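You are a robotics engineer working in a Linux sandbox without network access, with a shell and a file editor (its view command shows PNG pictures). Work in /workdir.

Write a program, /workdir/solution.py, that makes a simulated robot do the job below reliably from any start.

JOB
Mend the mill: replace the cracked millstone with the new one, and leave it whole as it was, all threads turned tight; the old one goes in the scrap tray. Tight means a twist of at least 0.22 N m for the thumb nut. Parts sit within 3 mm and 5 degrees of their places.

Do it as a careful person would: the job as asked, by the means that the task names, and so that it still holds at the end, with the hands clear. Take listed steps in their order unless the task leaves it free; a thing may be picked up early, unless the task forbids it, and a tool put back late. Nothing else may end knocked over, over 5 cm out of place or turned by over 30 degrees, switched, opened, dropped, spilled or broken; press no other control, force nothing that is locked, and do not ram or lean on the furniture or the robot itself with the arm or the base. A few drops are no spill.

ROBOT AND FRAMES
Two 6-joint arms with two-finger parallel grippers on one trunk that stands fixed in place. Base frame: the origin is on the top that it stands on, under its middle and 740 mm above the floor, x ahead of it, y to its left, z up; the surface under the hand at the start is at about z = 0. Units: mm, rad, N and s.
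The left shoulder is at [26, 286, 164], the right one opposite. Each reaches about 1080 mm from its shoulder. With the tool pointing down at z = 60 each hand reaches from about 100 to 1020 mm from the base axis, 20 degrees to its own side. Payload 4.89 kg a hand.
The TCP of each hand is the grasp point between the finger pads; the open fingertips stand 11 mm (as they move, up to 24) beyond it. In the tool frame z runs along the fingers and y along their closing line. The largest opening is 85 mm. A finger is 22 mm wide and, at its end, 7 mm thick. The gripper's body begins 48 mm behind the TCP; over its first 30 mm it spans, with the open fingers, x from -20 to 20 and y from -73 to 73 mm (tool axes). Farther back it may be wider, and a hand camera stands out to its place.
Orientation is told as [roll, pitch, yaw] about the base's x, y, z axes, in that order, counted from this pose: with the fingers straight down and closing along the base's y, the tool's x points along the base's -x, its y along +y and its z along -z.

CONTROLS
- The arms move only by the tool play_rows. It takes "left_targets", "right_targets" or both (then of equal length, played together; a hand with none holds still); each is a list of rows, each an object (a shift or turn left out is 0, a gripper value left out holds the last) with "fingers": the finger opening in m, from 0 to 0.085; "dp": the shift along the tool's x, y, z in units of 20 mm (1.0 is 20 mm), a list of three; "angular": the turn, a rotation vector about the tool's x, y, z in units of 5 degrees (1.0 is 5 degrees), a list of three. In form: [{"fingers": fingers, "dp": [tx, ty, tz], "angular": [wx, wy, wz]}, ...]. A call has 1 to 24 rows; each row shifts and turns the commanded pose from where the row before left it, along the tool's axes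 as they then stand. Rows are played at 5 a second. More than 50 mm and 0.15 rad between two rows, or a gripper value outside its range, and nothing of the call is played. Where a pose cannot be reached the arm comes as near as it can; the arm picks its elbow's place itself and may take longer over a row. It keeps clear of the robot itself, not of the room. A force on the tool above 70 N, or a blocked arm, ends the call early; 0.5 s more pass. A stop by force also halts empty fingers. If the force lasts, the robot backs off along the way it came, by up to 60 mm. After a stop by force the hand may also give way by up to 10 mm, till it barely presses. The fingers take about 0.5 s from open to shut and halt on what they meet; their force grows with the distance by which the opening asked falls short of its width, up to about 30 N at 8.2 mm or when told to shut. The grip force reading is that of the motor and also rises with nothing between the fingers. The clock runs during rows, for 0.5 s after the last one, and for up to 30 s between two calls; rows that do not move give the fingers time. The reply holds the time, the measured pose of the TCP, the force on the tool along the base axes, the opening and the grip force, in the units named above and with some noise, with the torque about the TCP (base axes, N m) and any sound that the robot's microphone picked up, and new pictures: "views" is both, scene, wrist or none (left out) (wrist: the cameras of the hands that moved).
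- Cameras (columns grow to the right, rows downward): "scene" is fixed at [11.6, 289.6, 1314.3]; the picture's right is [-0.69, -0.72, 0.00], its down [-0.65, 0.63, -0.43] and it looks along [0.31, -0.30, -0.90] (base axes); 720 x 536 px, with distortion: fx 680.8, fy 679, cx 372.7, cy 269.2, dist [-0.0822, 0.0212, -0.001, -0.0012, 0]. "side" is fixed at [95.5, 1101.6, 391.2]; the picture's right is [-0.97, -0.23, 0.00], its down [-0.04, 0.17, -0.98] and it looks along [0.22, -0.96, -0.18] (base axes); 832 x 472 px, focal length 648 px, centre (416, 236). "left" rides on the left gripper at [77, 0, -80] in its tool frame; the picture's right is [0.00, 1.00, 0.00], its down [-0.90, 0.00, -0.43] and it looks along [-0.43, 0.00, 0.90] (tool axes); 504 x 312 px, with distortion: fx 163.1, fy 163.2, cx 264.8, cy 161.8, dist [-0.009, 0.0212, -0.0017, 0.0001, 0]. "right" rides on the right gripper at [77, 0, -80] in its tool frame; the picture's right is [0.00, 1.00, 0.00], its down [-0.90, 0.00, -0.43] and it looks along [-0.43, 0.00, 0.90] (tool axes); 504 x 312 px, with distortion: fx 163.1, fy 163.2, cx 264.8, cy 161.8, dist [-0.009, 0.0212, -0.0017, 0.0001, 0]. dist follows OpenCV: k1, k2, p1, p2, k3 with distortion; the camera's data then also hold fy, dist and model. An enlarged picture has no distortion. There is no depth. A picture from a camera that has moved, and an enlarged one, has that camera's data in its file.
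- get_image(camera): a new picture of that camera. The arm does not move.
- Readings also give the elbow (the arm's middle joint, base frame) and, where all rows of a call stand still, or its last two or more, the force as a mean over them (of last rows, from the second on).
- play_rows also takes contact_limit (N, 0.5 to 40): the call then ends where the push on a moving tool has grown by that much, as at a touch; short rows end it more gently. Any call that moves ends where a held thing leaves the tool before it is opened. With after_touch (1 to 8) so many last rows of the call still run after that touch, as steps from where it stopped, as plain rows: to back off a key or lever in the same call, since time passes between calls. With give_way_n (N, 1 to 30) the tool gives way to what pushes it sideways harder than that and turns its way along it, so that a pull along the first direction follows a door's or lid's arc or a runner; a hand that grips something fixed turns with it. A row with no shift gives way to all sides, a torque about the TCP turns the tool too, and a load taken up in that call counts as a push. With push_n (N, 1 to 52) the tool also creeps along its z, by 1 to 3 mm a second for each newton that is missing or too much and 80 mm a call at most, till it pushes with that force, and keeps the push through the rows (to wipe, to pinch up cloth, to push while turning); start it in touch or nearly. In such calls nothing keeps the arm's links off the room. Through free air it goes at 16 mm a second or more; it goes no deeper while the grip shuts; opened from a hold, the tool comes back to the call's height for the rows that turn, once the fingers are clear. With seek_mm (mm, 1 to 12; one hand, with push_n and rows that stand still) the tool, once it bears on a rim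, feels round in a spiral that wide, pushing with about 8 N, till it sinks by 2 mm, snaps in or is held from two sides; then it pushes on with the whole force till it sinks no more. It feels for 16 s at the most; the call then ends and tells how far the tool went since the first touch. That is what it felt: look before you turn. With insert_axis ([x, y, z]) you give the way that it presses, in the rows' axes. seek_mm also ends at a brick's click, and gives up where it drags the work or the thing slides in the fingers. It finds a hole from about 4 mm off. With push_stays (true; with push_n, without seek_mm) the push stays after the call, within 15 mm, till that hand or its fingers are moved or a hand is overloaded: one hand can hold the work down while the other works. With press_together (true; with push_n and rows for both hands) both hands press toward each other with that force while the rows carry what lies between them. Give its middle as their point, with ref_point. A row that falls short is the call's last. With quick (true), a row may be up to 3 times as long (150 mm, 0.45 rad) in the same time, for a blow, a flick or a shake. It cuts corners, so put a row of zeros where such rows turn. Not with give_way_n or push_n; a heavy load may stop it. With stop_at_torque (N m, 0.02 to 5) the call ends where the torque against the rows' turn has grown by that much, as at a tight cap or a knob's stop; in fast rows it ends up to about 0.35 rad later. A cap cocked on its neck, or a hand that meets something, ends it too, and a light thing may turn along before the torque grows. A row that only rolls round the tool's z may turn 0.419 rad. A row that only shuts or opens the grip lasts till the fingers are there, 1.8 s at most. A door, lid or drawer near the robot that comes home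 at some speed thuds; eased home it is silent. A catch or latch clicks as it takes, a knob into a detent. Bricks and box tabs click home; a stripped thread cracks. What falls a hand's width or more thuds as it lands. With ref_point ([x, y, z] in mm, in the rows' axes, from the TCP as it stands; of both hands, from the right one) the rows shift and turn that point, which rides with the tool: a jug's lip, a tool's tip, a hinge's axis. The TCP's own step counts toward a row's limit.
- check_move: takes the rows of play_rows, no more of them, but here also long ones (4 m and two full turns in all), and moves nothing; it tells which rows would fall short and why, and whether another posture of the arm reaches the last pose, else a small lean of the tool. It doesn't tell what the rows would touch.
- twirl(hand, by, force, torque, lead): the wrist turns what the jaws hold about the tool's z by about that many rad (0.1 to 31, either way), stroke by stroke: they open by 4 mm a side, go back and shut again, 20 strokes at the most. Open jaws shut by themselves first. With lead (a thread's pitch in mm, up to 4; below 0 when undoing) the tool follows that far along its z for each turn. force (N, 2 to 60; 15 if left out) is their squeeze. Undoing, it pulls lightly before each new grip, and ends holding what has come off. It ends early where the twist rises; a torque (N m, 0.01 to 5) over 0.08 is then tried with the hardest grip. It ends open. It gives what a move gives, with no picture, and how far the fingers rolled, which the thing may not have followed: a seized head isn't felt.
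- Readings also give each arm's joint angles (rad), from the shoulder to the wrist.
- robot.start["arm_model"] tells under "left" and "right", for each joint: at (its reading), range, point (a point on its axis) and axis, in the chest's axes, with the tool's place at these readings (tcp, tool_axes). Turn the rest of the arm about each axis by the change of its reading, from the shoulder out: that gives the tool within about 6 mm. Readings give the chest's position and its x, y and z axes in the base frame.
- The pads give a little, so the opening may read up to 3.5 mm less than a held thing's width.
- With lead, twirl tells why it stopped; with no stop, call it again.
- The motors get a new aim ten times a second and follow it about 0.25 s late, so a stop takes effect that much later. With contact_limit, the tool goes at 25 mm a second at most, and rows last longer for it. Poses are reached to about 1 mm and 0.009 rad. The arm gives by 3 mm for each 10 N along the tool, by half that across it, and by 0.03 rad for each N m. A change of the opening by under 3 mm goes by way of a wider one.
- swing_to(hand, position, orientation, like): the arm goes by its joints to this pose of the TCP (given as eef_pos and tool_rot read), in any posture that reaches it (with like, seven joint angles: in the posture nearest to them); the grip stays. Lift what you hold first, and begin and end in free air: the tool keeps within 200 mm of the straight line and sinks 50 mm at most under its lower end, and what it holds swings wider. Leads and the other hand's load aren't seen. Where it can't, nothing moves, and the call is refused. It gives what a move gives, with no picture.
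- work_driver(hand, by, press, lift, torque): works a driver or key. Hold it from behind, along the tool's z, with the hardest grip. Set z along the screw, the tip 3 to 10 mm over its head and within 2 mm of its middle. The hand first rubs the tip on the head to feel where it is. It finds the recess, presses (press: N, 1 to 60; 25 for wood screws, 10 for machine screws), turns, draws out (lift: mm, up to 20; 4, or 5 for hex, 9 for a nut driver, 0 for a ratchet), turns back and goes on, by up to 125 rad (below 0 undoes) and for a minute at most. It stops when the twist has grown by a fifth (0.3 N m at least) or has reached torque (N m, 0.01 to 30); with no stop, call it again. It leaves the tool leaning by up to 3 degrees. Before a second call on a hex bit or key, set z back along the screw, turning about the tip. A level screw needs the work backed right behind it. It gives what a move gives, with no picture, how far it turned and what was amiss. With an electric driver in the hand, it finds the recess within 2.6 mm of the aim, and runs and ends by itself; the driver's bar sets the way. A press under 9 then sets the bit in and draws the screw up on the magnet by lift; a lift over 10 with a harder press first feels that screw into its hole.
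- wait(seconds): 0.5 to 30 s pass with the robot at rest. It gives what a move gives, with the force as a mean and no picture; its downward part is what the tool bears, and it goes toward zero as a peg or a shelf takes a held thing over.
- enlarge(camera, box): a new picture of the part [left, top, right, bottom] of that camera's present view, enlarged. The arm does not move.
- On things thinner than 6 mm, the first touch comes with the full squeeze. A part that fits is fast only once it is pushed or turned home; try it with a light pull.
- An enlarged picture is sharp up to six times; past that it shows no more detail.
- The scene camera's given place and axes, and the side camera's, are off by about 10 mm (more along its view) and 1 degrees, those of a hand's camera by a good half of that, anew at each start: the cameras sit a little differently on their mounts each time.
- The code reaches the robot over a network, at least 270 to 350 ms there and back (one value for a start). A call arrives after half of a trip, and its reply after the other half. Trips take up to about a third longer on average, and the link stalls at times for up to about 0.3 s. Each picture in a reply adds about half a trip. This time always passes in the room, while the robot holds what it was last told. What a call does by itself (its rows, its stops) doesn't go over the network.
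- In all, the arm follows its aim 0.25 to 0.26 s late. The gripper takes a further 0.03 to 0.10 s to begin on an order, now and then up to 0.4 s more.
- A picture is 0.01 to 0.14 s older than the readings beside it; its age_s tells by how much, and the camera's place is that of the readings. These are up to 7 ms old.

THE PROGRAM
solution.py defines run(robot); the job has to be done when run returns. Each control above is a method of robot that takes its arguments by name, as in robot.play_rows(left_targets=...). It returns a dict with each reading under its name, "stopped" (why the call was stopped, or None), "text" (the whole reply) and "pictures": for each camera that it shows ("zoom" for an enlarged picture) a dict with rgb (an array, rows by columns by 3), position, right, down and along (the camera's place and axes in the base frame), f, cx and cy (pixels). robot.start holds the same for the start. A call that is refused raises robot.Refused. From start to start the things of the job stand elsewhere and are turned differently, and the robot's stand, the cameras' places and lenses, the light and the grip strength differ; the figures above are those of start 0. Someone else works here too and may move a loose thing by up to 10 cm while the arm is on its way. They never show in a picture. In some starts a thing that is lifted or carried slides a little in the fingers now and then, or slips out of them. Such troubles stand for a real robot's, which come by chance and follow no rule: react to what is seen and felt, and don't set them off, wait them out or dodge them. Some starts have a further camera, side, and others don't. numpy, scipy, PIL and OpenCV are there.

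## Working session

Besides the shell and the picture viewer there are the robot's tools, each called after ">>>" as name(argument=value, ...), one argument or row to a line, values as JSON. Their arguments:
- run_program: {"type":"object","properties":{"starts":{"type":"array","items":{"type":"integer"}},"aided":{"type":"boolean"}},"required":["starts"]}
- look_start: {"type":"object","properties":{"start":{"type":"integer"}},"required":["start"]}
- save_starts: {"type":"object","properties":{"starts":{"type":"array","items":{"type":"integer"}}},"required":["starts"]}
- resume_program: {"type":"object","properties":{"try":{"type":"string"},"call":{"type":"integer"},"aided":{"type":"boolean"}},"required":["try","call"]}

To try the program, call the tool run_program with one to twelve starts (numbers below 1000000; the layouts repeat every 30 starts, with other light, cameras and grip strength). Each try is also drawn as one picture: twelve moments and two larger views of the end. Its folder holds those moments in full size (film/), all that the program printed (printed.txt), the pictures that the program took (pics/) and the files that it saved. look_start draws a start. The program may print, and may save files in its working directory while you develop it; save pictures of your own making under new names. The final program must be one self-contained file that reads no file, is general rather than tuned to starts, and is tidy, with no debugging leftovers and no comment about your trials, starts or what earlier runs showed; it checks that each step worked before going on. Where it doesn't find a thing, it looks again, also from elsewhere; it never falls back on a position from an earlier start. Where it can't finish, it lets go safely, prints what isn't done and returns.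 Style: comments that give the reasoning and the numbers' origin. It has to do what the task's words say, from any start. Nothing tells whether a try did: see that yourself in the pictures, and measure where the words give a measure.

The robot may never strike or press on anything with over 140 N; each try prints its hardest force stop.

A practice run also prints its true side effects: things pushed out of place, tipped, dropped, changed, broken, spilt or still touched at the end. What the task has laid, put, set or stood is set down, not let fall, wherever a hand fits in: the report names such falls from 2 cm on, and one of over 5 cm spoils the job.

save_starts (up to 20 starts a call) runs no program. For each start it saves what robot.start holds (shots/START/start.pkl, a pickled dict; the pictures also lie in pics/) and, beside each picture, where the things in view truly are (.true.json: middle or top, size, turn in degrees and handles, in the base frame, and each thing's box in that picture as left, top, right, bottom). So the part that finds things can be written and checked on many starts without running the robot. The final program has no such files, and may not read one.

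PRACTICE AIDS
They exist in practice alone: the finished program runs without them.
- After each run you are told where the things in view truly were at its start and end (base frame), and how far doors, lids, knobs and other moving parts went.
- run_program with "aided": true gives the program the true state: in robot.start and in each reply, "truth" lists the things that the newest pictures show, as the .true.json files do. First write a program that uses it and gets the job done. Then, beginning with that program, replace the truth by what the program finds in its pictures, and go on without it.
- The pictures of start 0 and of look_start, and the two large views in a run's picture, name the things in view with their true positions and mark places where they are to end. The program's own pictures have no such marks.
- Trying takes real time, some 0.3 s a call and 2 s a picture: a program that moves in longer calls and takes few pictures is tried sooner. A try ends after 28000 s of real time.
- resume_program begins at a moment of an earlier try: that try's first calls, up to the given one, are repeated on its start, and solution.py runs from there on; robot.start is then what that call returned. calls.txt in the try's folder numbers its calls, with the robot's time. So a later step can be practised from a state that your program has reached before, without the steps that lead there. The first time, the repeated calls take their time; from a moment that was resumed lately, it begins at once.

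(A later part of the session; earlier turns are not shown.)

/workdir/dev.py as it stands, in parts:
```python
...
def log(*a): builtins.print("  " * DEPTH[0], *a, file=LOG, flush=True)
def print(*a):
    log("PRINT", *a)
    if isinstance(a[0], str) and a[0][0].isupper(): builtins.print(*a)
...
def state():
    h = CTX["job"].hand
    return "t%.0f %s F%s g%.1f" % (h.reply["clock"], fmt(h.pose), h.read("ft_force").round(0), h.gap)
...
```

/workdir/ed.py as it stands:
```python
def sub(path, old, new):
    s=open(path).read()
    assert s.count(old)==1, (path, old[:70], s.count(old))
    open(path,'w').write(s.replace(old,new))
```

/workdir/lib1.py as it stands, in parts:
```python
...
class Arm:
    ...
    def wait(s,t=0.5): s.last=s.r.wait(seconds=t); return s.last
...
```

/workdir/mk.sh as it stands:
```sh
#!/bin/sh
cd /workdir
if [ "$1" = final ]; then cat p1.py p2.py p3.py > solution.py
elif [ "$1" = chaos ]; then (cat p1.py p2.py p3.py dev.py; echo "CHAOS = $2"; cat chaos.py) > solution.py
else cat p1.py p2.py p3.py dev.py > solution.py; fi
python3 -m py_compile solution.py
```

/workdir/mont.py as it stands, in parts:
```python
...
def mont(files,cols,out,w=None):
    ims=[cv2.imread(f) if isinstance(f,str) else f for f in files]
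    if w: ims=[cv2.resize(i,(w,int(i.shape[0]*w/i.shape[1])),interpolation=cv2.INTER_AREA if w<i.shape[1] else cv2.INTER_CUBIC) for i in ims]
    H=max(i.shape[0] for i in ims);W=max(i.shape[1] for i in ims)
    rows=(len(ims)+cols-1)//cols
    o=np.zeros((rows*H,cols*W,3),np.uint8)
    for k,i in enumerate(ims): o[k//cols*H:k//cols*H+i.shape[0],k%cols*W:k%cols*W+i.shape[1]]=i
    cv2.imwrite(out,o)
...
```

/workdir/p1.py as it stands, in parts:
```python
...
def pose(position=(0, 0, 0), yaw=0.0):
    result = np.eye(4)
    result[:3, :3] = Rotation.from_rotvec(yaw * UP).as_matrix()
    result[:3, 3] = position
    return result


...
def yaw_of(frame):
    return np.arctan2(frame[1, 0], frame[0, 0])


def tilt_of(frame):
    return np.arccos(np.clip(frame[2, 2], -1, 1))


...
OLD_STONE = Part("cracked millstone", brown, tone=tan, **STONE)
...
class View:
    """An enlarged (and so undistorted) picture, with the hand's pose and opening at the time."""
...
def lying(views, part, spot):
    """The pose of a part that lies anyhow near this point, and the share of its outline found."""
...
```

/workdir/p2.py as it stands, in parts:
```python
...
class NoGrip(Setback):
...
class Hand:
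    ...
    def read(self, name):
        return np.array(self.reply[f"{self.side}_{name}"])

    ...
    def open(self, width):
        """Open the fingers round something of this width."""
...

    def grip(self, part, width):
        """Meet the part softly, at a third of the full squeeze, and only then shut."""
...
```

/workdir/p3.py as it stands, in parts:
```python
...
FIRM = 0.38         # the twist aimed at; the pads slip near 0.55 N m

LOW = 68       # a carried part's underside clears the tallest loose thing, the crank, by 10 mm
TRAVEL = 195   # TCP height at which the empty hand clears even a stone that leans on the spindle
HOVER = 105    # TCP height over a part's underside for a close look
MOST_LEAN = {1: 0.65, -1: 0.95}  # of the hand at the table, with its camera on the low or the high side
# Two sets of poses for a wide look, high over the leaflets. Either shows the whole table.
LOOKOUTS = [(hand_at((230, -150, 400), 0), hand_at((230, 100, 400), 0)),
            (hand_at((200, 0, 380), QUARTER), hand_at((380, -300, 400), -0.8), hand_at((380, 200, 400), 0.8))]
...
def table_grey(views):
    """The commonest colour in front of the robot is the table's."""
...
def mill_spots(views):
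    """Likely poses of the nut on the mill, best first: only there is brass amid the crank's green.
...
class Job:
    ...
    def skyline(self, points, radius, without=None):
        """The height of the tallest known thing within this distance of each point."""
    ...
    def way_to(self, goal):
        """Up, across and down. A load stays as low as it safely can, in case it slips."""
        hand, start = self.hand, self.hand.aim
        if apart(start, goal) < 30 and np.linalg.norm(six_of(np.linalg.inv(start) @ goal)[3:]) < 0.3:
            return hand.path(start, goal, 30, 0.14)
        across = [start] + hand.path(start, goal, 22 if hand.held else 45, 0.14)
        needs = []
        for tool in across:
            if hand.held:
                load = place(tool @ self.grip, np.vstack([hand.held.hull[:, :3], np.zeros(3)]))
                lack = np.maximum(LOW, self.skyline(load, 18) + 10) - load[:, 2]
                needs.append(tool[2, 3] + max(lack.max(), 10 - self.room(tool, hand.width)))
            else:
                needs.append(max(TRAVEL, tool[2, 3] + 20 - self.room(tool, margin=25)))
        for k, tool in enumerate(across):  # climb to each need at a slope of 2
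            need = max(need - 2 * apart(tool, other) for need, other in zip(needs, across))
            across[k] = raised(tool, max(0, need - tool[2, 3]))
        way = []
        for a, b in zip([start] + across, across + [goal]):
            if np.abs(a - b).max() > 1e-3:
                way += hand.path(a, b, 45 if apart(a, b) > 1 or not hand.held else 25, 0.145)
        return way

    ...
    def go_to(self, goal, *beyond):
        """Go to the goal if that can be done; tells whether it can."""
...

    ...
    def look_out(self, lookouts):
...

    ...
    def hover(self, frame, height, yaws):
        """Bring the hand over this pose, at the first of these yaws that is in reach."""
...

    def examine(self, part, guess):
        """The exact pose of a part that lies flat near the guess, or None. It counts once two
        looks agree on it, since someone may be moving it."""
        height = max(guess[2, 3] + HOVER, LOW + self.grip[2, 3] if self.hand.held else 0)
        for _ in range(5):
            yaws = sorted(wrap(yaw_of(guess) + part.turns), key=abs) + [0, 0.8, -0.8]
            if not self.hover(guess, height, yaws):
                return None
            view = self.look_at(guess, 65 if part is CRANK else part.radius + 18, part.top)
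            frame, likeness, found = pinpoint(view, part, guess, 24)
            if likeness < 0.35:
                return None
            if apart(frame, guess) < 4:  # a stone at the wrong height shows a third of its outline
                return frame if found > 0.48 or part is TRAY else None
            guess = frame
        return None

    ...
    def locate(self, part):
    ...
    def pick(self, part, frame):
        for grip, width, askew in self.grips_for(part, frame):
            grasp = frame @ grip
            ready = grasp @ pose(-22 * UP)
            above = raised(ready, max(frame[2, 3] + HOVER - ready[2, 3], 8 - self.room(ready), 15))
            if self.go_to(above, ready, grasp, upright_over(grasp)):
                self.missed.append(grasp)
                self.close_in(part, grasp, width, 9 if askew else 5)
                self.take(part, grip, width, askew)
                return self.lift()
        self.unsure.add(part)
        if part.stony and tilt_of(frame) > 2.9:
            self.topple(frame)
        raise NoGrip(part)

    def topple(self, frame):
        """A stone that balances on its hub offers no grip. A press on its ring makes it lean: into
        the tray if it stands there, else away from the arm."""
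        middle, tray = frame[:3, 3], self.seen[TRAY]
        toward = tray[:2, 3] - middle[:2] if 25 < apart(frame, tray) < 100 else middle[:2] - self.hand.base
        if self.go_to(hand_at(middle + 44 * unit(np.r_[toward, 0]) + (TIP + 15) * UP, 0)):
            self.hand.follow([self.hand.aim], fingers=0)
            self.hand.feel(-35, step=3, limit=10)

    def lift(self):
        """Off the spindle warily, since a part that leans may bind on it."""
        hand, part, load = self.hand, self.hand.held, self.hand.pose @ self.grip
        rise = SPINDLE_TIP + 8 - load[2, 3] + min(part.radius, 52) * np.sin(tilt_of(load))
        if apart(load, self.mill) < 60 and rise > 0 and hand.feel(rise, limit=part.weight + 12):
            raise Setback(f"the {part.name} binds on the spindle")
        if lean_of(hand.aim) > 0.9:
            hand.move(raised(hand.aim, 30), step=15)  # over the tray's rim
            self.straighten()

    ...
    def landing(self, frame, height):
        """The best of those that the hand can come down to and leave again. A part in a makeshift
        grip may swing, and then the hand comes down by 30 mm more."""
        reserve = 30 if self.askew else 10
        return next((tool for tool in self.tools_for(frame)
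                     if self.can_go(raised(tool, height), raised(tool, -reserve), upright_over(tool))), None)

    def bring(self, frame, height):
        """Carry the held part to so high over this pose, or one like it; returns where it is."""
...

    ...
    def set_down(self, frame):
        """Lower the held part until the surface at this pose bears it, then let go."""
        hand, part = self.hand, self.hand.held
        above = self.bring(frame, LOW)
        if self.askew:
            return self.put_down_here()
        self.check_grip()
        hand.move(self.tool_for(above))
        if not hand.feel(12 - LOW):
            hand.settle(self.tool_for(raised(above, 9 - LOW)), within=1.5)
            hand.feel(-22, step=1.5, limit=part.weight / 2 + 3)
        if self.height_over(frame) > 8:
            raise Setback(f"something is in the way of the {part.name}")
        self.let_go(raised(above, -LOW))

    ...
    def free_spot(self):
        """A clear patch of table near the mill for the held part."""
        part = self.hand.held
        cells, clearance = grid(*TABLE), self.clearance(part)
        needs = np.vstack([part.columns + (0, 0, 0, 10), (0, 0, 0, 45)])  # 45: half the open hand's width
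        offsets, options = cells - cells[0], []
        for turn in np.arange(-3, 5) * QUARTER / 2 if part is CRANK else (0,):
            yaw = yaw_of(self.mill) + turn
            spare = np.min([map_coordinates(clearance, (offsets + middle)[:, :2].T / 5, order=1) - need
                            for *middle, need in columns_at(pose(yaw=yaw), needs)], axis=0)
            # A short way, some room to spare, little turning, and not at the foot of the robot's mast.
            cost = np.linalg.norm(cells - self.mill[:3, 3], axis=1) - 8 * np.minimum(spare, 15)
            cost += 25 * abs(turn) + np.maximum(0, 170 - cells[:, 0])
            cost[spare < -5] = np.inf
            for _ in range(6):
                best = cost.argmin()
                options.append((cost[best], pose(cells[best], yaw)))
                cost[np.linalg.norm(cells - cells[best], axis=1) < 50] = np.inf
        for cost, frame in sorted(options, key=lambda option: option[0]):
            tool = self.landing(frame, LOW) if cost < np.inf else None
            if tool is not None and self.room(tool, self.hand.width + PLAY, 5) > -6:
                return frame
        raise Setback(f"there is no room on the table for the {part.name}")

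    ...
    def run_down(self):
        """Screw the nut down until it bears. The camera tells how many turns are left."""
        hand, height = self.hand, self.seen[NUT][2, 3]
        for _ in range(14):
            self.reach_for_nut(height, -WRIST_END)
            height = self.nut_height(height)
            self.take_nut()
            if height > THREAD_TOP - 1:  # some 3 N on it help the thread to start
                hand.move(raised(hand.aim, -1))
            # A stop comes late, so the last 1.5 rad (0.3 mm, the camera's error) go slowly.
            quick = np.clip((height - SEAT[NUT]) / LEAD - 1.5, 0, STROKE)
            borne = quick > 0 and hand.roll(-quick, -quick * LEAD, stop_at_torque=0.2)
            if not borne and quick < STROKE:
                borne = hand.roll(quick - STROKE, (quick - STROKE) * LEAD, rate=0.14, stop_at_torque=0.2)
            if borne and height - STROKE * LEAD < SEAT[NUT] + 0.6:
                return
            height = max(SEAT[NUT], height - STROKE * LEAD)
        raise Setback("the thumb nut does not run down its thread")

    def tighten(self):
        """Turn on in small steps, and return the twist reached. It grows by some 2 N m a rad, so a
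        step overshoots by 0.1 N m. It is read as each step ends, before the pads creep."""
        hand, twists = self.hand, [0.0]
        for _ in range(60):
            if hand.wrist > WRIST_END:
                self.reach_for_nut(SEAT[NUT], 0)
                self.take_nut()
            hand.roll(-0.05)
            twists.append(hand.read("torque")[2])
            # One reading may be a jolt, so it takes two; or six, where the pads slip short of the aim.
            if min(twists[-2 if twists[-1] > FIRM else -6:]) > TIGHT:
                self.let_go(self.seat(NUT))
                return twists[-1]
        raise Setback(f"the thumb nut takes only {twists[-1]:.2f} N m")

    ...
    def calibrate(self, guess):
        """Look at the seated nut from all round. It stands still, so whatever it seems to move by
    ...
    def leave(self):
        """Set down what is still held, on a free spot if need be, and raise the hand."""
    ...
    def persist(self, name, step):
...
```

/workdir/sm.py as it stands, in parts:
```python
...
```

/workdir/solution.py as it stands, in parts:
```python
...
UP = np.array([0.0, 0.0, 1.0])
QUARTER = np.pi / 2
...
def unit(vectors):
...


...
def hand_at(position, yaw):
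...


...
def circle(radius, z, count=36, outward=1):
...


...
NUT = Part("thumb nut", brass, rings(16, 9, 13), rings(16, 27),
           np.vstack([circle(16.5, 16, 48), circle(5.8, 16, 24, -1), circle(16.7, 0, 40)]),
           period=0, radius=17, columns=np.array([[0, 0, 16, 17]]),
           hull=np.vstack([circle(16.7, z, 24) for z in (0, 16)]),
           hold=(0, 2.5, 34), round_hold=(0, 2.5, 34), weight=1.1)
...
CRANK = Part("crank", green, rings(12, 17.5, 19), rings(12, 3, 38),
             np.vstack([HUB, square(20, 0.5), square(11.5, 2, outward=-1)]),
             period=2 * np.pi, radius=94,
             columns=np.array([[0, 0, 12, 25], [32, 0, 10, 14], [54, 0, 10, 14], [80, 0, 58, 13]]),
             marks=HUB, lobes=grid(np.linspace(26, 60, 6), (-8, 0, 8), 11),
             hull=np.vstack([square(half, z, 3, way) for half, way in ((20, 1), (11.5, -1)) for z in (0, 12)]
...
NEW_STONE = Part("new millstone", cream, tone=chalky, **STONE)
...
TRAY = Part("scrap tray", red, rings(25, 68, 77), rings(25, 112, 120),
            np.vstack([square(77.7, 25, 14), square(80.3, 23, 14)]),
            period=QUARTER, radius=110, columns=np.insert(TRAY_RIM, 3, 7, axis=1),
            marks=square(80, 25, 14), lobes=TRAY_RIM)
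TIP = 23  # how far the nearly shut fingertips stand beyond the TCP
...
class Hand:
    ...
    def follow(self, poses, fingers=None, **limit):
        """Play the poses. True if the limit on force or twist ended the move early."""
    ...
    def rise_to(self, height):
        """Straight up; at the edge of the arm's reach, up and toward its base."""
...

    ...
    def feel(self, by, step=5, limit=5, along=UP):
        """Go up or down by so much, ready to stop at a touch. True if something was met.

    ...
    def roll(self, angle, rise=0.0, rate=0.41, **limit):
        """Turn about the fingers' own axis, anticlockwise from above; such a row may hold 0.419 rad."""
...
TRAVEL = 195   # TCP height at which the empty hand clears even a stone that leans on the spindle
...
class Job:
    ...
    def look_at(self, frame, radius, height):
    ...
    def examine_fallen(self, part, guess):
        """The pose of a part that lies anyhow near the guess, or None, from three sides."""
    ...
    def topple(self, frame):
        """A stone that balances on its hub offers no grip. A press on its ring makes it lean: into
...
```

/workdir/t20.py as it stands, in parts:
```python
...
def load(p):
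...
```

```bash
cd /workdir && sed -n 112,182p runs/034_start63/calls.txt | cut -c1-60 | awk '{printf "%s:%s:%s ", $1,$2,$4} END{print ""}'; python3 - <<'E'
import cv2,mont,json
ims=[]
for n in (139,159,162,165,169,180,183,187,198,201,207,210):
    im=cv2.imread(f'runs/034_start63/pics/{n}_zoom.png'); j=json.load(open(f'runs/034_start63/pics/{n}_zoom.json'))
    cv2.putText(im,str(n),(4,22),0,.8,(0,255,255),2); ims.append(im); print(n,j['position'])
mont.mont(ims,4,'v/a.png')
E
```

```text
112:209.4:enlarge 113:210.3:check_move 114:211.5:play_rows 115:213.0:play_rows 116:214.7:play_rows 117:215.7:play_rows 118:216.9:play_rows 119:218.8:play_rows 120:220.1:play_rows 121:221.9:play_rows 122:225.8:play_rows 123:226.2:check_move 124:229.0:play_rows 125:230.5:play_rows 126:230.9:check_move 127:232.1:play_rows 128:232.5:check_move 129:234.0:play_rows 130:234.5:enlarge 131:235.1:check_move 132:236.7:play_rows 133:237.1:enlarge 134:239.7:check_move 135:243.0:play_rows 136:243.4:enlarge 137:244.0:check_move 138:247.3:play_rows 139:247.7:enlarge 140:248.3:check_move 141:251.6:play_rows 142:251.9:enlarge 143:263.5:check_move 144:267.4:play_rows 145:269.1:play_rows 146:271.6:play_rows 147:272.2:check_move 148:274.4:play_rows 149:274.9:enlarge 150:275.5:check_move 151:277.2:play_rows 152:277.6:enlarge 153:280.1:check_move 154:283.4:play_rows 155:283.8:enlarge 156:284.3:check_move 157:287.6:play_rows 158:288.0:enlarge 159:288.6:check_move 160:291.9:play_rows 161:292.3:enlarge 162:304.2:check_move 163:307.7:play_rows 164:308.2:enlarge 165:309.1:check_move 166:311.6:play_rows 167:312.0:enlarge 168:312.6:check_move 169:314.2:play_rows 170:314.7:enlarge 171:315.4:check_move 172:318.5:play_rows 173:318.8:enlarge 174:319.7:check_move 175:322.8:play_rows 176:323.2:enlarge 177:325.1:play_rows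 178:325.5:check_move 179:327.0:play_rows 180:327.4:check_move 181:329.5:play_rows 182:329.9:enlarge 
139 [243.7, 40.7, 232.7]
159 [239.7, -180.4, 359.9]
162 [238.8, -40.5, 359.2]
165 [318.3, -67.6, 275.2]
169 [241.6, -144.7, 275.0]
180 [237.0, -215.5, 359.3]
183 [236.5, -74.8, 358.7]
187 [316.2, -71.8, 274.5]
198 [240.3, -226.7, 184.6]
201 [236.7, -278.2, 358.9]
207 [276.7, -429.3, 184.0]
210 [275.1, -420.1, 183.9]
```

View /workdir/v/a.png

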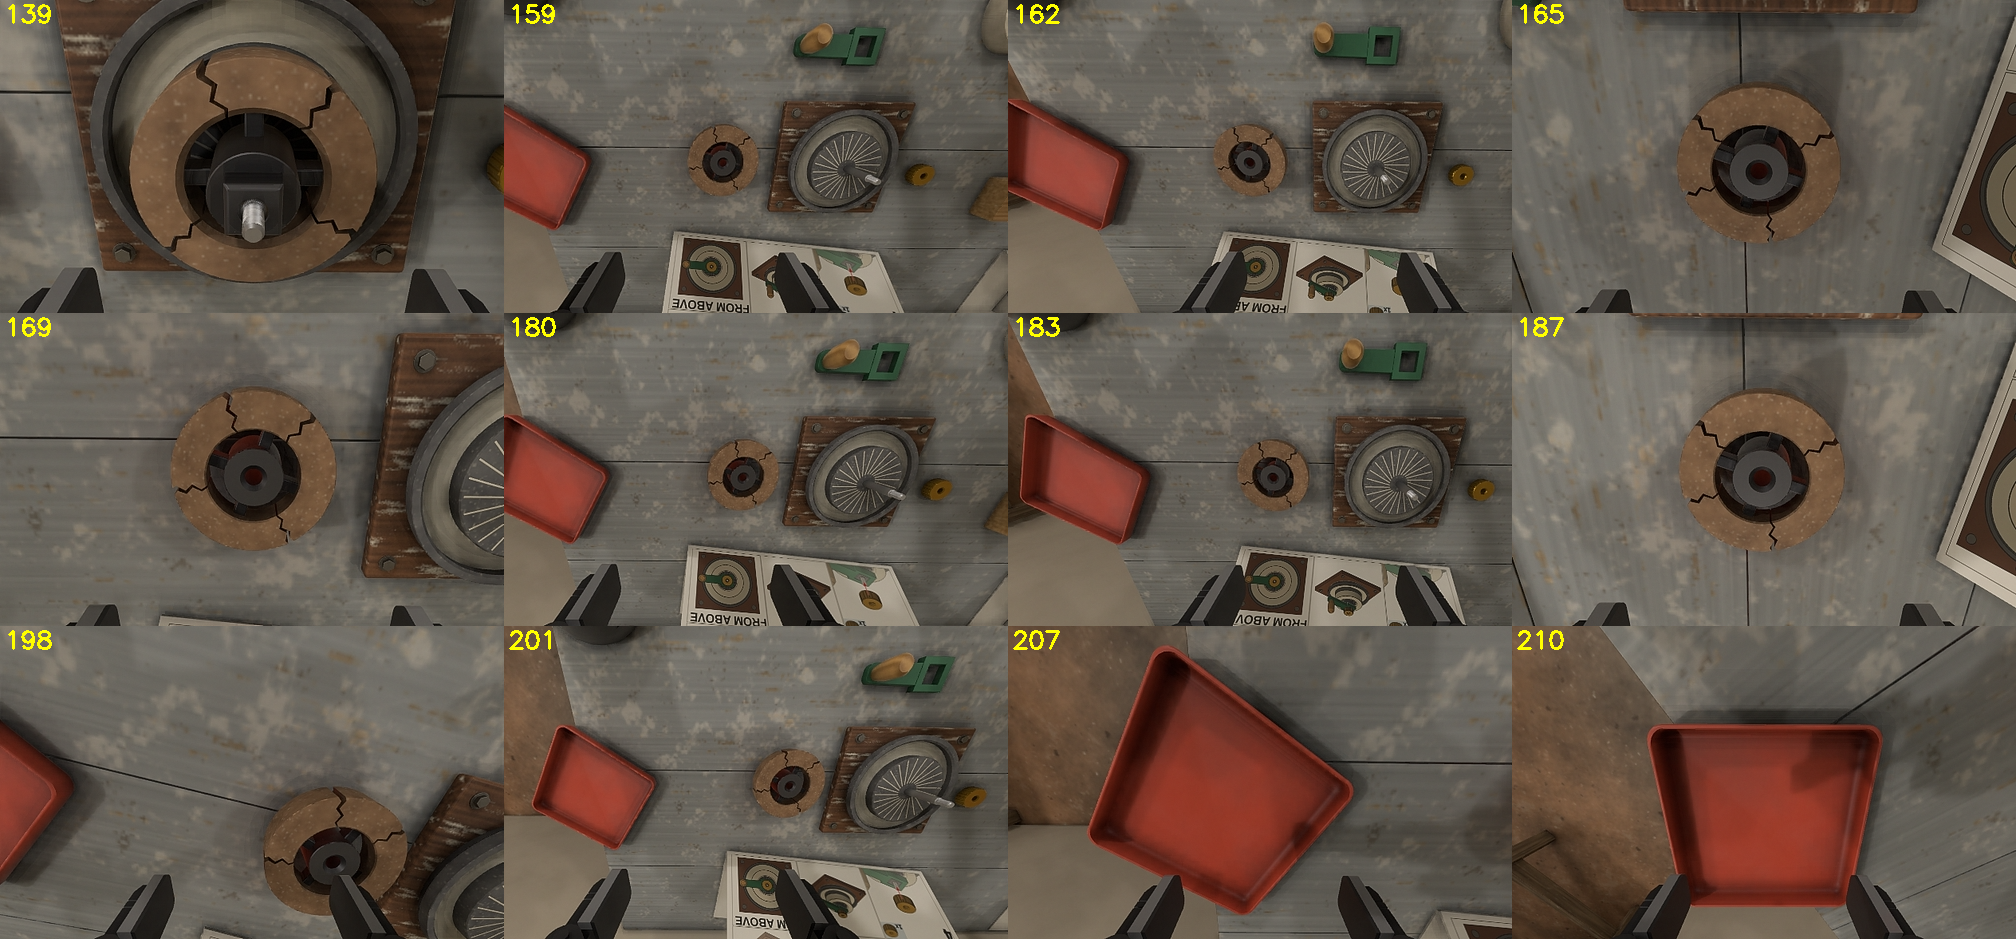

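>>> save_starts(
  starts=[63],
)

```text
shots/63: start.pkl, pics/000_scene.true.json, pics/000_right.true.json, pics/000_left.true.json, pics/000_side.true.json
```

```bash
cd /workdir && cat > rp.py <<'E'
"""rebuild a Job offline from the pictures of an unlogged try"""
import sys,json,glob,pickle,numpy as np,cv2
for f in ('p1.py','p2.py','p3.py'): exec(open(f).read())
np.set_printoptions(precision=2,suppress=True,linewidth=200)
def rebuild(d,start):
    class R: pass
    r=R(); r.start=pickle.load(open(f'shots/{start}/start.pkl','rb')); job=Job(r); nominal=job.eye.mount.copy()
    files=sorted(glob.glob(d+'/pics/*_zoom.png'))
    def V(f,gap=85):
        if isinstance(f,int): f=f'{d}/pics/{f:03d}_zoom.png'
        j=json.load(open(f[:-3]+'json')); j['rgb']=cv2.imread(f)[...,::-1].copy()
        cam=pose(j['position']); cam[:3,:3]=Rotation.from_matrix(np.stack([j['right'],j['down'],j['along']],1)).as_matrix()
        return View(j,job.eye,cam@np.linalg.inv(nominal),gap)
    it=iter(files); job.survey=[V(next(it)),V(next(it))]; job.eye.grey=table_grey(job.survey)
    job.view=lambda p: V(next(it)); job.hand.reaches=lambda *a: True; job.hand.move=lambda *a,**k: None
    assert job.calibrate(mill_spots(job.survey)[0])
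    return job,V
E
cat > t21.py <<'E'
from rp import *
job,V=rebuild('runs/034_start63',63)
print(job.mill[:3,3],yaw_of(job.mill))
for ns in ((165,169,172),(187,190,193)):
    f,found=lying([V(n) for n in ns],OLD_STONE,np.array([318,-120,50.])); print(f[:3,3],np.degrees(tilt_of(f)),found,f[:3,2])
open('state63.txt','w').write('STATE=dict(mount=%r,grey=%r,mill=%r)\n'%(job.eye.mount.tolist(),job.eye.grey.tolist(),job.mill.tolist()))
E
python3 t21.py
```

```text
[321.06  40.05   0.  ] -1.5719759061537222
[ 313.76 -146.48   49.74] 179.53171696953078 0.8602941176470589 [ 0.01  0.   -1.  ]
[ 313.68 -146.37   49.49] 179.41189970600547 0.8872549019607843 [ 0.01  0.   -1.  ]
```

```bash
cd /workdir && cat > res63.py <<'E'

# ======== dev only: go on from a moment of an earlier try
def resumed(robot):
    class R:
        def __init__(s): s.start = dict(robot.start); s.Refused = robot.Refused
        def __getattr__(s, n): return getattr(robot, n)
    r = R(); rep = robot.wait(seconds=0.5); r.start.update(rep); r.start["pictures"] = robot.get_image(camera="right")["pictures"]
    r.start.setdefault("arm_model", {"left": {"point": [[60, 420, 0]]}, "right": {"point": [[60, -420, 0]]}})
    job = Job(r); job.eye.mount, job.eye.grey, job.mill = (np.array(STATE[k]) for k in ("mount", "grey", "mill"))
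    job.seen = {NUT: pose((318, 160, 0)), CRANK: pose((160, 30, 0), -QUARTER), TRAY: pose((310, -210, 0)), NEW_STONE: pose((118, 240, 0)), OLD_STONE: pose((313, -146, 0))}
    job.unsure = {OLD_STONE}
    return job
E
./mk.sh && cat state63.txt res63.py >> solution.py && cat >> solution.py <<'E'
def run(robot):
    job = resumed(robot)
    frame = job.seen[OLD_STONE] = job.examine_fallen(OLD_STONE, pose((313, -146, 24)))
    job.topple(frame)
    job.look_at(frame, 90, 50); robot.get_image(camera="scene")
    job.hand.rise_to(TRAVEL)
    job.look_at(frame, 90, 50)
    log(state())
E
```

```text
(no output)
```

>>> resume_program(
  try="runs/034_start63",
  call=133,
  aided=true,
)

```text
start 63: the program ran to its end; ended at 277 s after 20 calls; force stops 0; side effects: fm cracked was dropped, not set down; picture: runs/036_start63/film.png
truly, at the start (base frame, mm): new millstone middle [118.0, 240.0, 25.0], turned 94.0 degrees; mill crank middle [321.0, 4.0, 113.0], turned -90.0 degrees; thumb nut middle [320.0, 40.0, 104.0], turned -90.0 degrees; cracked millstone middle [320.0, 40.0, 71.0], turned -90.0 degrees; scrap tray top [310.0, -210.0, 4.0], turned -76.0 degrees; press spindle middle [380.0, 365.0, 56.0], turned -90.0 degrees; leaflet middle [577.0, -32.0, 133.0], turned -97.0 degrees; spindle holder middle [380.0, 365.0, 18.0], turned -90.0 degrees; scrap tray middle [310.0, -210.0, 13.0], turned -76.0 degrees; pressing block middle [380.0, 470.0, 18.0], turned -90.0 degrees; wing nut middle [286.0, 385.0, 12.0], turned -50.0 degrees
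truly, at the end (base frame, mm): new millstone middle [118.0, 240.0, 25.0], turned 94.0 degrees; mill crank middle [165.0, 3.0, 29.0], turned -91.0 degrees; thumb nut middle [340.0, 195.0, 8.0], turned 149.0 degrees; cracked millstone middle [313.0, -146.0, 25.0], turned 71.0 degrees; scrap tray top [339.0, -466.0, 4.0], turned -124.0 degrees; leaflet middle [577.0, -32.0, 133.0], turned -97.0 degrees; scrap tray middle [339.0, -466.0, 13.0], turned -124.0 degrees
```

```bash
cd /workdir && cut -c1-200 runs/036_start63/log.txt | tail -12; python3 vw.py runs/036_start63 2 3 4
```

```text
 ~truth v0 new millstone [118.0, 240.0, 25.0] 94.0 0 [0.0, 50.0]
 ~truth v0 mill crank [165.0, 3.0, 29.0] -91.0 0 [0.0, 58.0]
 ~truth v0 thumb nut [340.0, 195.0, 8.0] 149.0 0 [0.0, 16.0]
 ~truth v0 cracked millstone [313.0, -146.0, 25.0] 71.0 180 [0.0, 50.0]
 ~truth v0 scrap tray [339.0, -466.0, 13.0] -124.0 0 [0.0, 25.0]
 lying (v0 v1 v2) cracked [ 313. -146.   50.] -> (<313.4 -146.6 50.7|-0.2 -0.2 75.7> 0.90 0.75)
 feel -35 step=3 limit=10 -> True t272 <312.0 -193.1 73.9|-0.2 0.0 0.0> F[ 1. -1.  3.] g0.0
 t276 <311.3 -191.1 193.5|-0.2 -0.1 0.0> F[0. 1. 0.] g0.0
```

View /workdir/v/a.png

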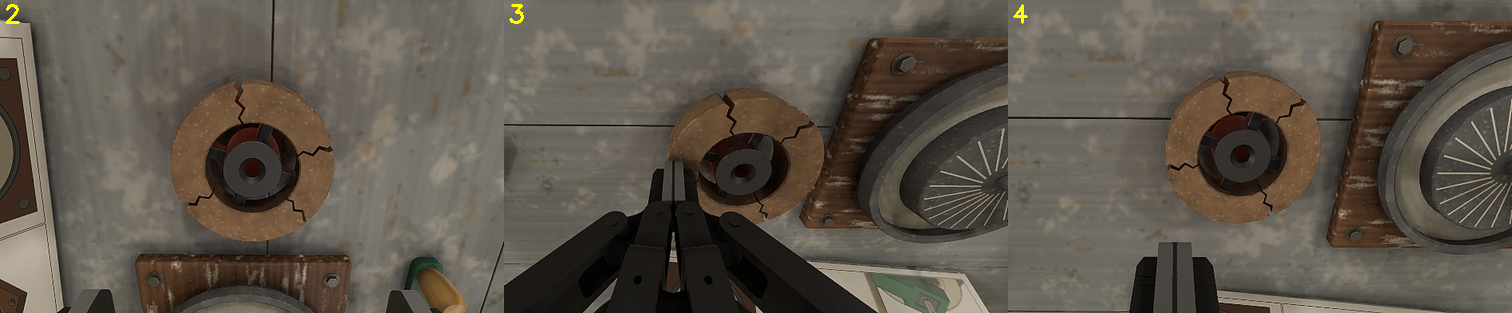

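```bash
cd /workdir && cp solution.py bak/res.py && cp runs/034_start62/solution.py bak/final_034.py && python3 - <<'E'
from ed import sub
s=open('p3.py').read()
a=s.index('    def topple(self, frame):'); b=s.index('    def lift(self):')
s=s[:a]+'''    def topple(self, part, frame):
        """A stone that balances on its hub offers no grip, so it is made to lean: where its ring
        has room to sink and the hand has room on the raised side, and rather away from the arm."""
        hand, middle, ways = self.hand, frame[:3, 3], circle(1, 0, 16)[:, :3]
        cost = self.skyline(middle + 55 * ways, 8, part) + 0.3 * self.skyline(middle - 130 * ways, 60, part)
        way = ways[np.argmin(cost - 10 * ways[:, :2] @ unit(middle[:2] - hand.base))]
        if self.go_to(hand_at(middle + 42 * way + (TIP + 15) * UP, 0)):
            hand.follow([hand.aim], fingers=0)
            hand.feel(-25, step=3, limit=4)
            # Straight down the pads' friction would lock it; this is its arc about the hub's edge.
            hand.feel(26, step=3, limit=20, along=unit(way - UP))
            hand.rise_to(TRAVEL)

'''+s[b:]
open('p3.py','w').write(s)
sub('p3.py','self.topple(frame)','self.topple(part, frame)')
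sub('p3.py','''LOW = 68       # a carried part's underside clears the tallest loose thing, the crank, by 10 mm
''','''LOW = 38       # a carried part's underside clears the tray's rim and the small things on the table
SWING = 30     # by how much lower a part may swing in a makeshift grip
''')
sub('p3.py','''                lack = np.maximum(LOW, self.skyline(load, 18) + 10) - load[:, 2]
''','''                lack = np.maximum(LOW, self.skyline(load, 18) + 10) + SWING * self.askew - load[:, 2]
''')
sub('p3.py','''        """The best of those that the hand can come down to and leave again. A part in a makeshift
        grip may swing, and then the hand comes down by 30 mm more."""
        reserve = 30 if self.askew else 10
''','''        """The best of those that the hand can come down to, and a little lower, and leave again."""
        reserve = SWING if self.askew else 10
''')
sub('p3.py','''        above = self.bring(frame, LOW)
        if self.askew:''','''        above = self.bring(frame, LOW + SWING * self.askew)
        if self.askew:''')
sub('p3.py','''tool = self.landing(frame, LOW) if cost''','''tool = self.landing(frame, LOW + SWING) if cost''')
sub('p3.py','rate=0.14, stop_at_torque=0.2','rate=0.08, stop_at_torque=0.2')
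sub('p3.py','''            hand.roll(-0.05)
''','''            hand.roll(-0.05 if twists[-1] < FIRM else -0.015)
''')
E
grep -n "LOW" p3.py; ./mk.sh && cat state63.txt res63.py >> solution.py && cat >> solution.py <<'E'
def run(robot):
    job = resumed(robot)
    job.look_out(LOOKOUTS[0])
    job.persist("scrap", job.scrap_old_stone)
    job.leave()
    log(state())
E
```

```text
24:LOW = 38       # a carried part's underside clears the tray's rim and the small things on the table
148:                lack = np.maximum(LOW, self.skyline(load, 18) + 10) + SWING * self.askew - load[:, 2]
243:        height = max(guess[2, 3] + HOVER, LOW + self.grip[2, 3] if self.hand.held else 0)
462:        above = self.bring(frame, LOW + SWING * self.askew)
467:        if not hand.feel(12 - LOW):
468:            hand.settle(self.tool_for(raised(above, 9 - LOW)), within=1.5)
472:        self.let_go(raised(above, -LOW))
519:            tool = self.landing(frame, LOW + SWING) if cost < np.inf else None
```

>>> resume_program(
  try="runs/034_start63",
  call=133,
  aided=true,
)

```text
start 63: the program ran to its end; ended at 555 s after 184 calls; force stops 0; side effects: none; picture: runs/037_start63/film.png
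truly, at the start (base frame, mm): new millstone middle [118.0, 240.0, 25.0], turned 94.0 degrees; mill crank middle [321.0, 4.0, 113.0], turned -90.0 degrees; thumb nut middle [320.0, 40.0, 104.0], turned -90.0 degrees; cracked millstone middle [320.0, 40.0, 71.0], turned -90.0 degrees; scrap tray top [310.0, -210.0, 4.0], turned -76.0 degrees; press spindle middle [380.0, 365.0, 56.0], turned -90.0 degrees; leaflet middle [577.0, -32.0, 133.0], turned -97.0 degrees; spindle holder middle [380.0, 365.0, 18.0], turned -90.0 degrees; scrap tray middle [310.0, -210.0, 13.0], turned -76.0 degrees; pressing block middle [380.0, 470.0, 18.0], turned -90.0 degrees; wing nut middle [286.0, 385.0, 12.0], turned -50.0 degrees
truly, at the end (base frame, mm): new millstone middle [118.0, 240.0, 25.0], turned 94.0 degrees; mill crank middle [165.0, 3.0, 29.0], turned -91.0 degrees; thumb nut middle [340.0, 195.0, 8.0], turned 149.0 degrees; cracked millstone middle [340.0, -467.0, 29.0], turned 146.0 degrees; scrap tray top [339.0, -466.0, 4.0], turned -124.0 degrees; scrap tray middle [339.0, -466.0, 13.0], turned -124.0 degrees
Could not scrap: the cracked millstone is not in the tray.
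Could not scrap: the cracked millstone slipped out of the fingers.
```

```bash
cd /workdir && python3 sm.py runs/037_start63 | cut -c1-170; grep -n "feel\|grip\|pick\|free_spot\|put_down" runs/037_start63/log.txt | cut -c1-150 | head -30
```

```text
== runs/037_start63
  lying (v4 v5 v6) cracked (<313.4 -146.4 50.5|-0.3 0.1 -176.4> 0.90 0.73) | true [313.0, -146.0, 25.0] 71.0 180 [0.0, 50.0]
  lying (v9 v10 v11) cracked (<321.9 -125.9 48.7|29.1 0.4 156.8> 0.86 0.61) | true [318.0, -137.0, 26.0] 67.0 151 [-21.0, 74.0]
  PRINT Could not scrap: the cracked millstone is not in the tray.
  lying (v19 v20 v21) cracked (<322.3 -125.8 48.8|-6.4 28.3 54.4> 0.84 0.64) | true [318.0, -137.0, 26.0] 67.0 151 [-21.0, 74.0]
  grasp cracked <333.5 -180.1 59.4|65.4 15.9 8.5> 26
  slip: scrap: the cracked millstone slipped out of 
  lying (v24 v25 v26) cracked (<327.4 -118.1 49.1|-27.2 -9.2 -33.1> 0.86 0.62) | true [324.0, -129.0, 26.0] 74.0 151 [-21.0, 74.0]
  grasp cracked <328.8 -172.9 62.8|62.5 8.1 -0.6> 26
  lying (v29 v30 v31) cracked (<215.6 -159.6 1.0|y161 t0> 0.91 0.92) | true [215.0, -159.0, 25.0] 163.0 0 [0.0, 50.0]
10:   pick cracked <313.4 -146.4 50.5|-0.3 0.1 -176.4>  [t266 <315.4 -150.7 195.4|-0.1 -0.1 89.9> F[-1.  0.  0.] g85.3]
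11:     feel -25 step=3 limit=4 -> True t286 <343.6 -117.4 73.7|-0.3 -0.1 -0.1> F[0. 1. 1.] g0.1
12:     feel 26 step=3 limit=20 along=[ 0.5   0.5  -0.71] -> False t289 <355.9 -106.0 56.8|-0.5 0.0 -0.1> F[-2. -2.  7.] g0.1
13:     !! pick NoGrip('the cracked millstone lies where the fingers cannot take it') t291 <356.8 -106.0 194.4|-0.3 -0.1 -0.1> F[0. 1. 1.] g0.1
27:   pick cracked <322.3 -125.8 48.8|-6.4 28.3 54.4>  [t363 <324.1 -137.2 194.2|-0.1 0.0 89.8> F[ 0. -0.  0.] g85.2]
35:       feel -85.59  -> False t388 <339.0 -201.5 67.9|65.3 15.9 8.6> F[ 0. -0. -1.] g40.6
36:       feel 22 along=[-0.25  0.88 -0.4 ] -> False t392 <334.2 -180.8 58.6|65.3 16.0 8.2> F[1. 0. 0.] g40.6
37:     grip cracked 26.00  -> None t395 <333.4 -180.7 59.1|65.3 16.0 8.2> F[-0. -0.  0.] g25.8
38:     !! pick Slip('the cracked millstone slipped out of the fingers') t397 <334.3 -180.7 88.7|65.7 15.8 8.2> F[ 0.  0. -1.] g0.0
46:   pick cracked <327.4 -118.1 49.1|-27.2 -9.2 -33.1>  [t423 <336.2 -119.1 194.9|-0.2 0.0 90.1> F[ 0. -1.  1.] g85.3]
49:       feel -81.19  -> False t447 <330.1 -192.8 72.7|62.5 8.1 -0.6> F[ 1. -1. -0.] g41.7
50:       feel 22 along=[-0.06  0.89 -0.46] -> False t450 <329.3 -172.8 61.8|62.5 8.1 -0.5> F[0. 0. 0.] g41.7
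51:     grip cracked 26.00  -> None t452 <329.7 -172.9 62.7|62.5 8.2 -0.7> F[-0. -0.  0.] g25.9
54:   free_spot   -> <195.0 -145.0 0.0|y-90 t0> 
57:     put_down_here   [t465 <236.2 -175.5 140.1|-54.1 -0.1 -126.6> F[ 0. -1. -6.] g25.9]
58:       feel -105.31 step=3 limit=11.40 -> True t472 <238.6 -177.5 69.6|-56.2 0.0 -126.6> F[ 0. -0. -5.] g25.9
63:   pick cracked <215.5 -159.3 0.0|y-16 t0>  [t516 <218.9 -163.3 111.0|0.5 1.7 -18.5> F[ 1. -2. -1.] g85.0]
65:       feel -19.50  -> False t521 <218.7 -162.2 86.0|0.7 1.7 -16.6> F[2. 0. 0.] g37.2
66:       feel 22 along=[ 0. -0. -1.] -> False t526 <215.8 -159.3 63.6|-0.0 0.3 -16.1> F[-0. -1.  0.] g37.2
67:     grip cracked 22  -> None t528 <215.7 -159.2 63.8|-0.1 0.3 -16.3> F[-1. -2.  1.] g21.9
74:     feel -26  -> False t541 <342.5 -470.4 71.6|0.5 1.9 -33.1> F[-0.  0. -5.] g21.9
75:     feel -22 step=1.50 limit=5.70 -> True t546 <340.2 -467.5 67.9|0.2 0.7 -33.5> F[-1. -0. -6.] g21.9
```

```bash
cd /workdir && python3 - <<'E'
from ed import sub
sub('p3.py','''            self.topple(part, frame)
        raise NoGrip(part)
''','''            self.topple(part, frame)
            frame = self.locate(part)
            if tilt_of(frame) < 2.9:
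                return self.pick(part, frame)
        raise NoGrip(part)
''')
sub('p3.py','''        height = max(guess[2, 3] + HOVER, LOW + self.grip[2, 3] if self.hand.held else 0)
        for _ in range(5):
''','''        for _ in range(5):
''')
sub('p3.py','''            if not self.hover(guess, height, yaws):
                return None
            view =''','''            if not self.hover(guess, guess[2, 3] + HOVER, yaws):
                return None
            view =''')
sub('p3.py','LOW = 38 ','LOW = 40 ')
sub('p3.py','''HOVER = 105    # TCP height over a part's underside for a close look
''','''HOVER = 105    # TCP height over a part's underside for a close look; a held stone is then at LOW
''')
E
./mk.sh
```

```text
(no output)
```

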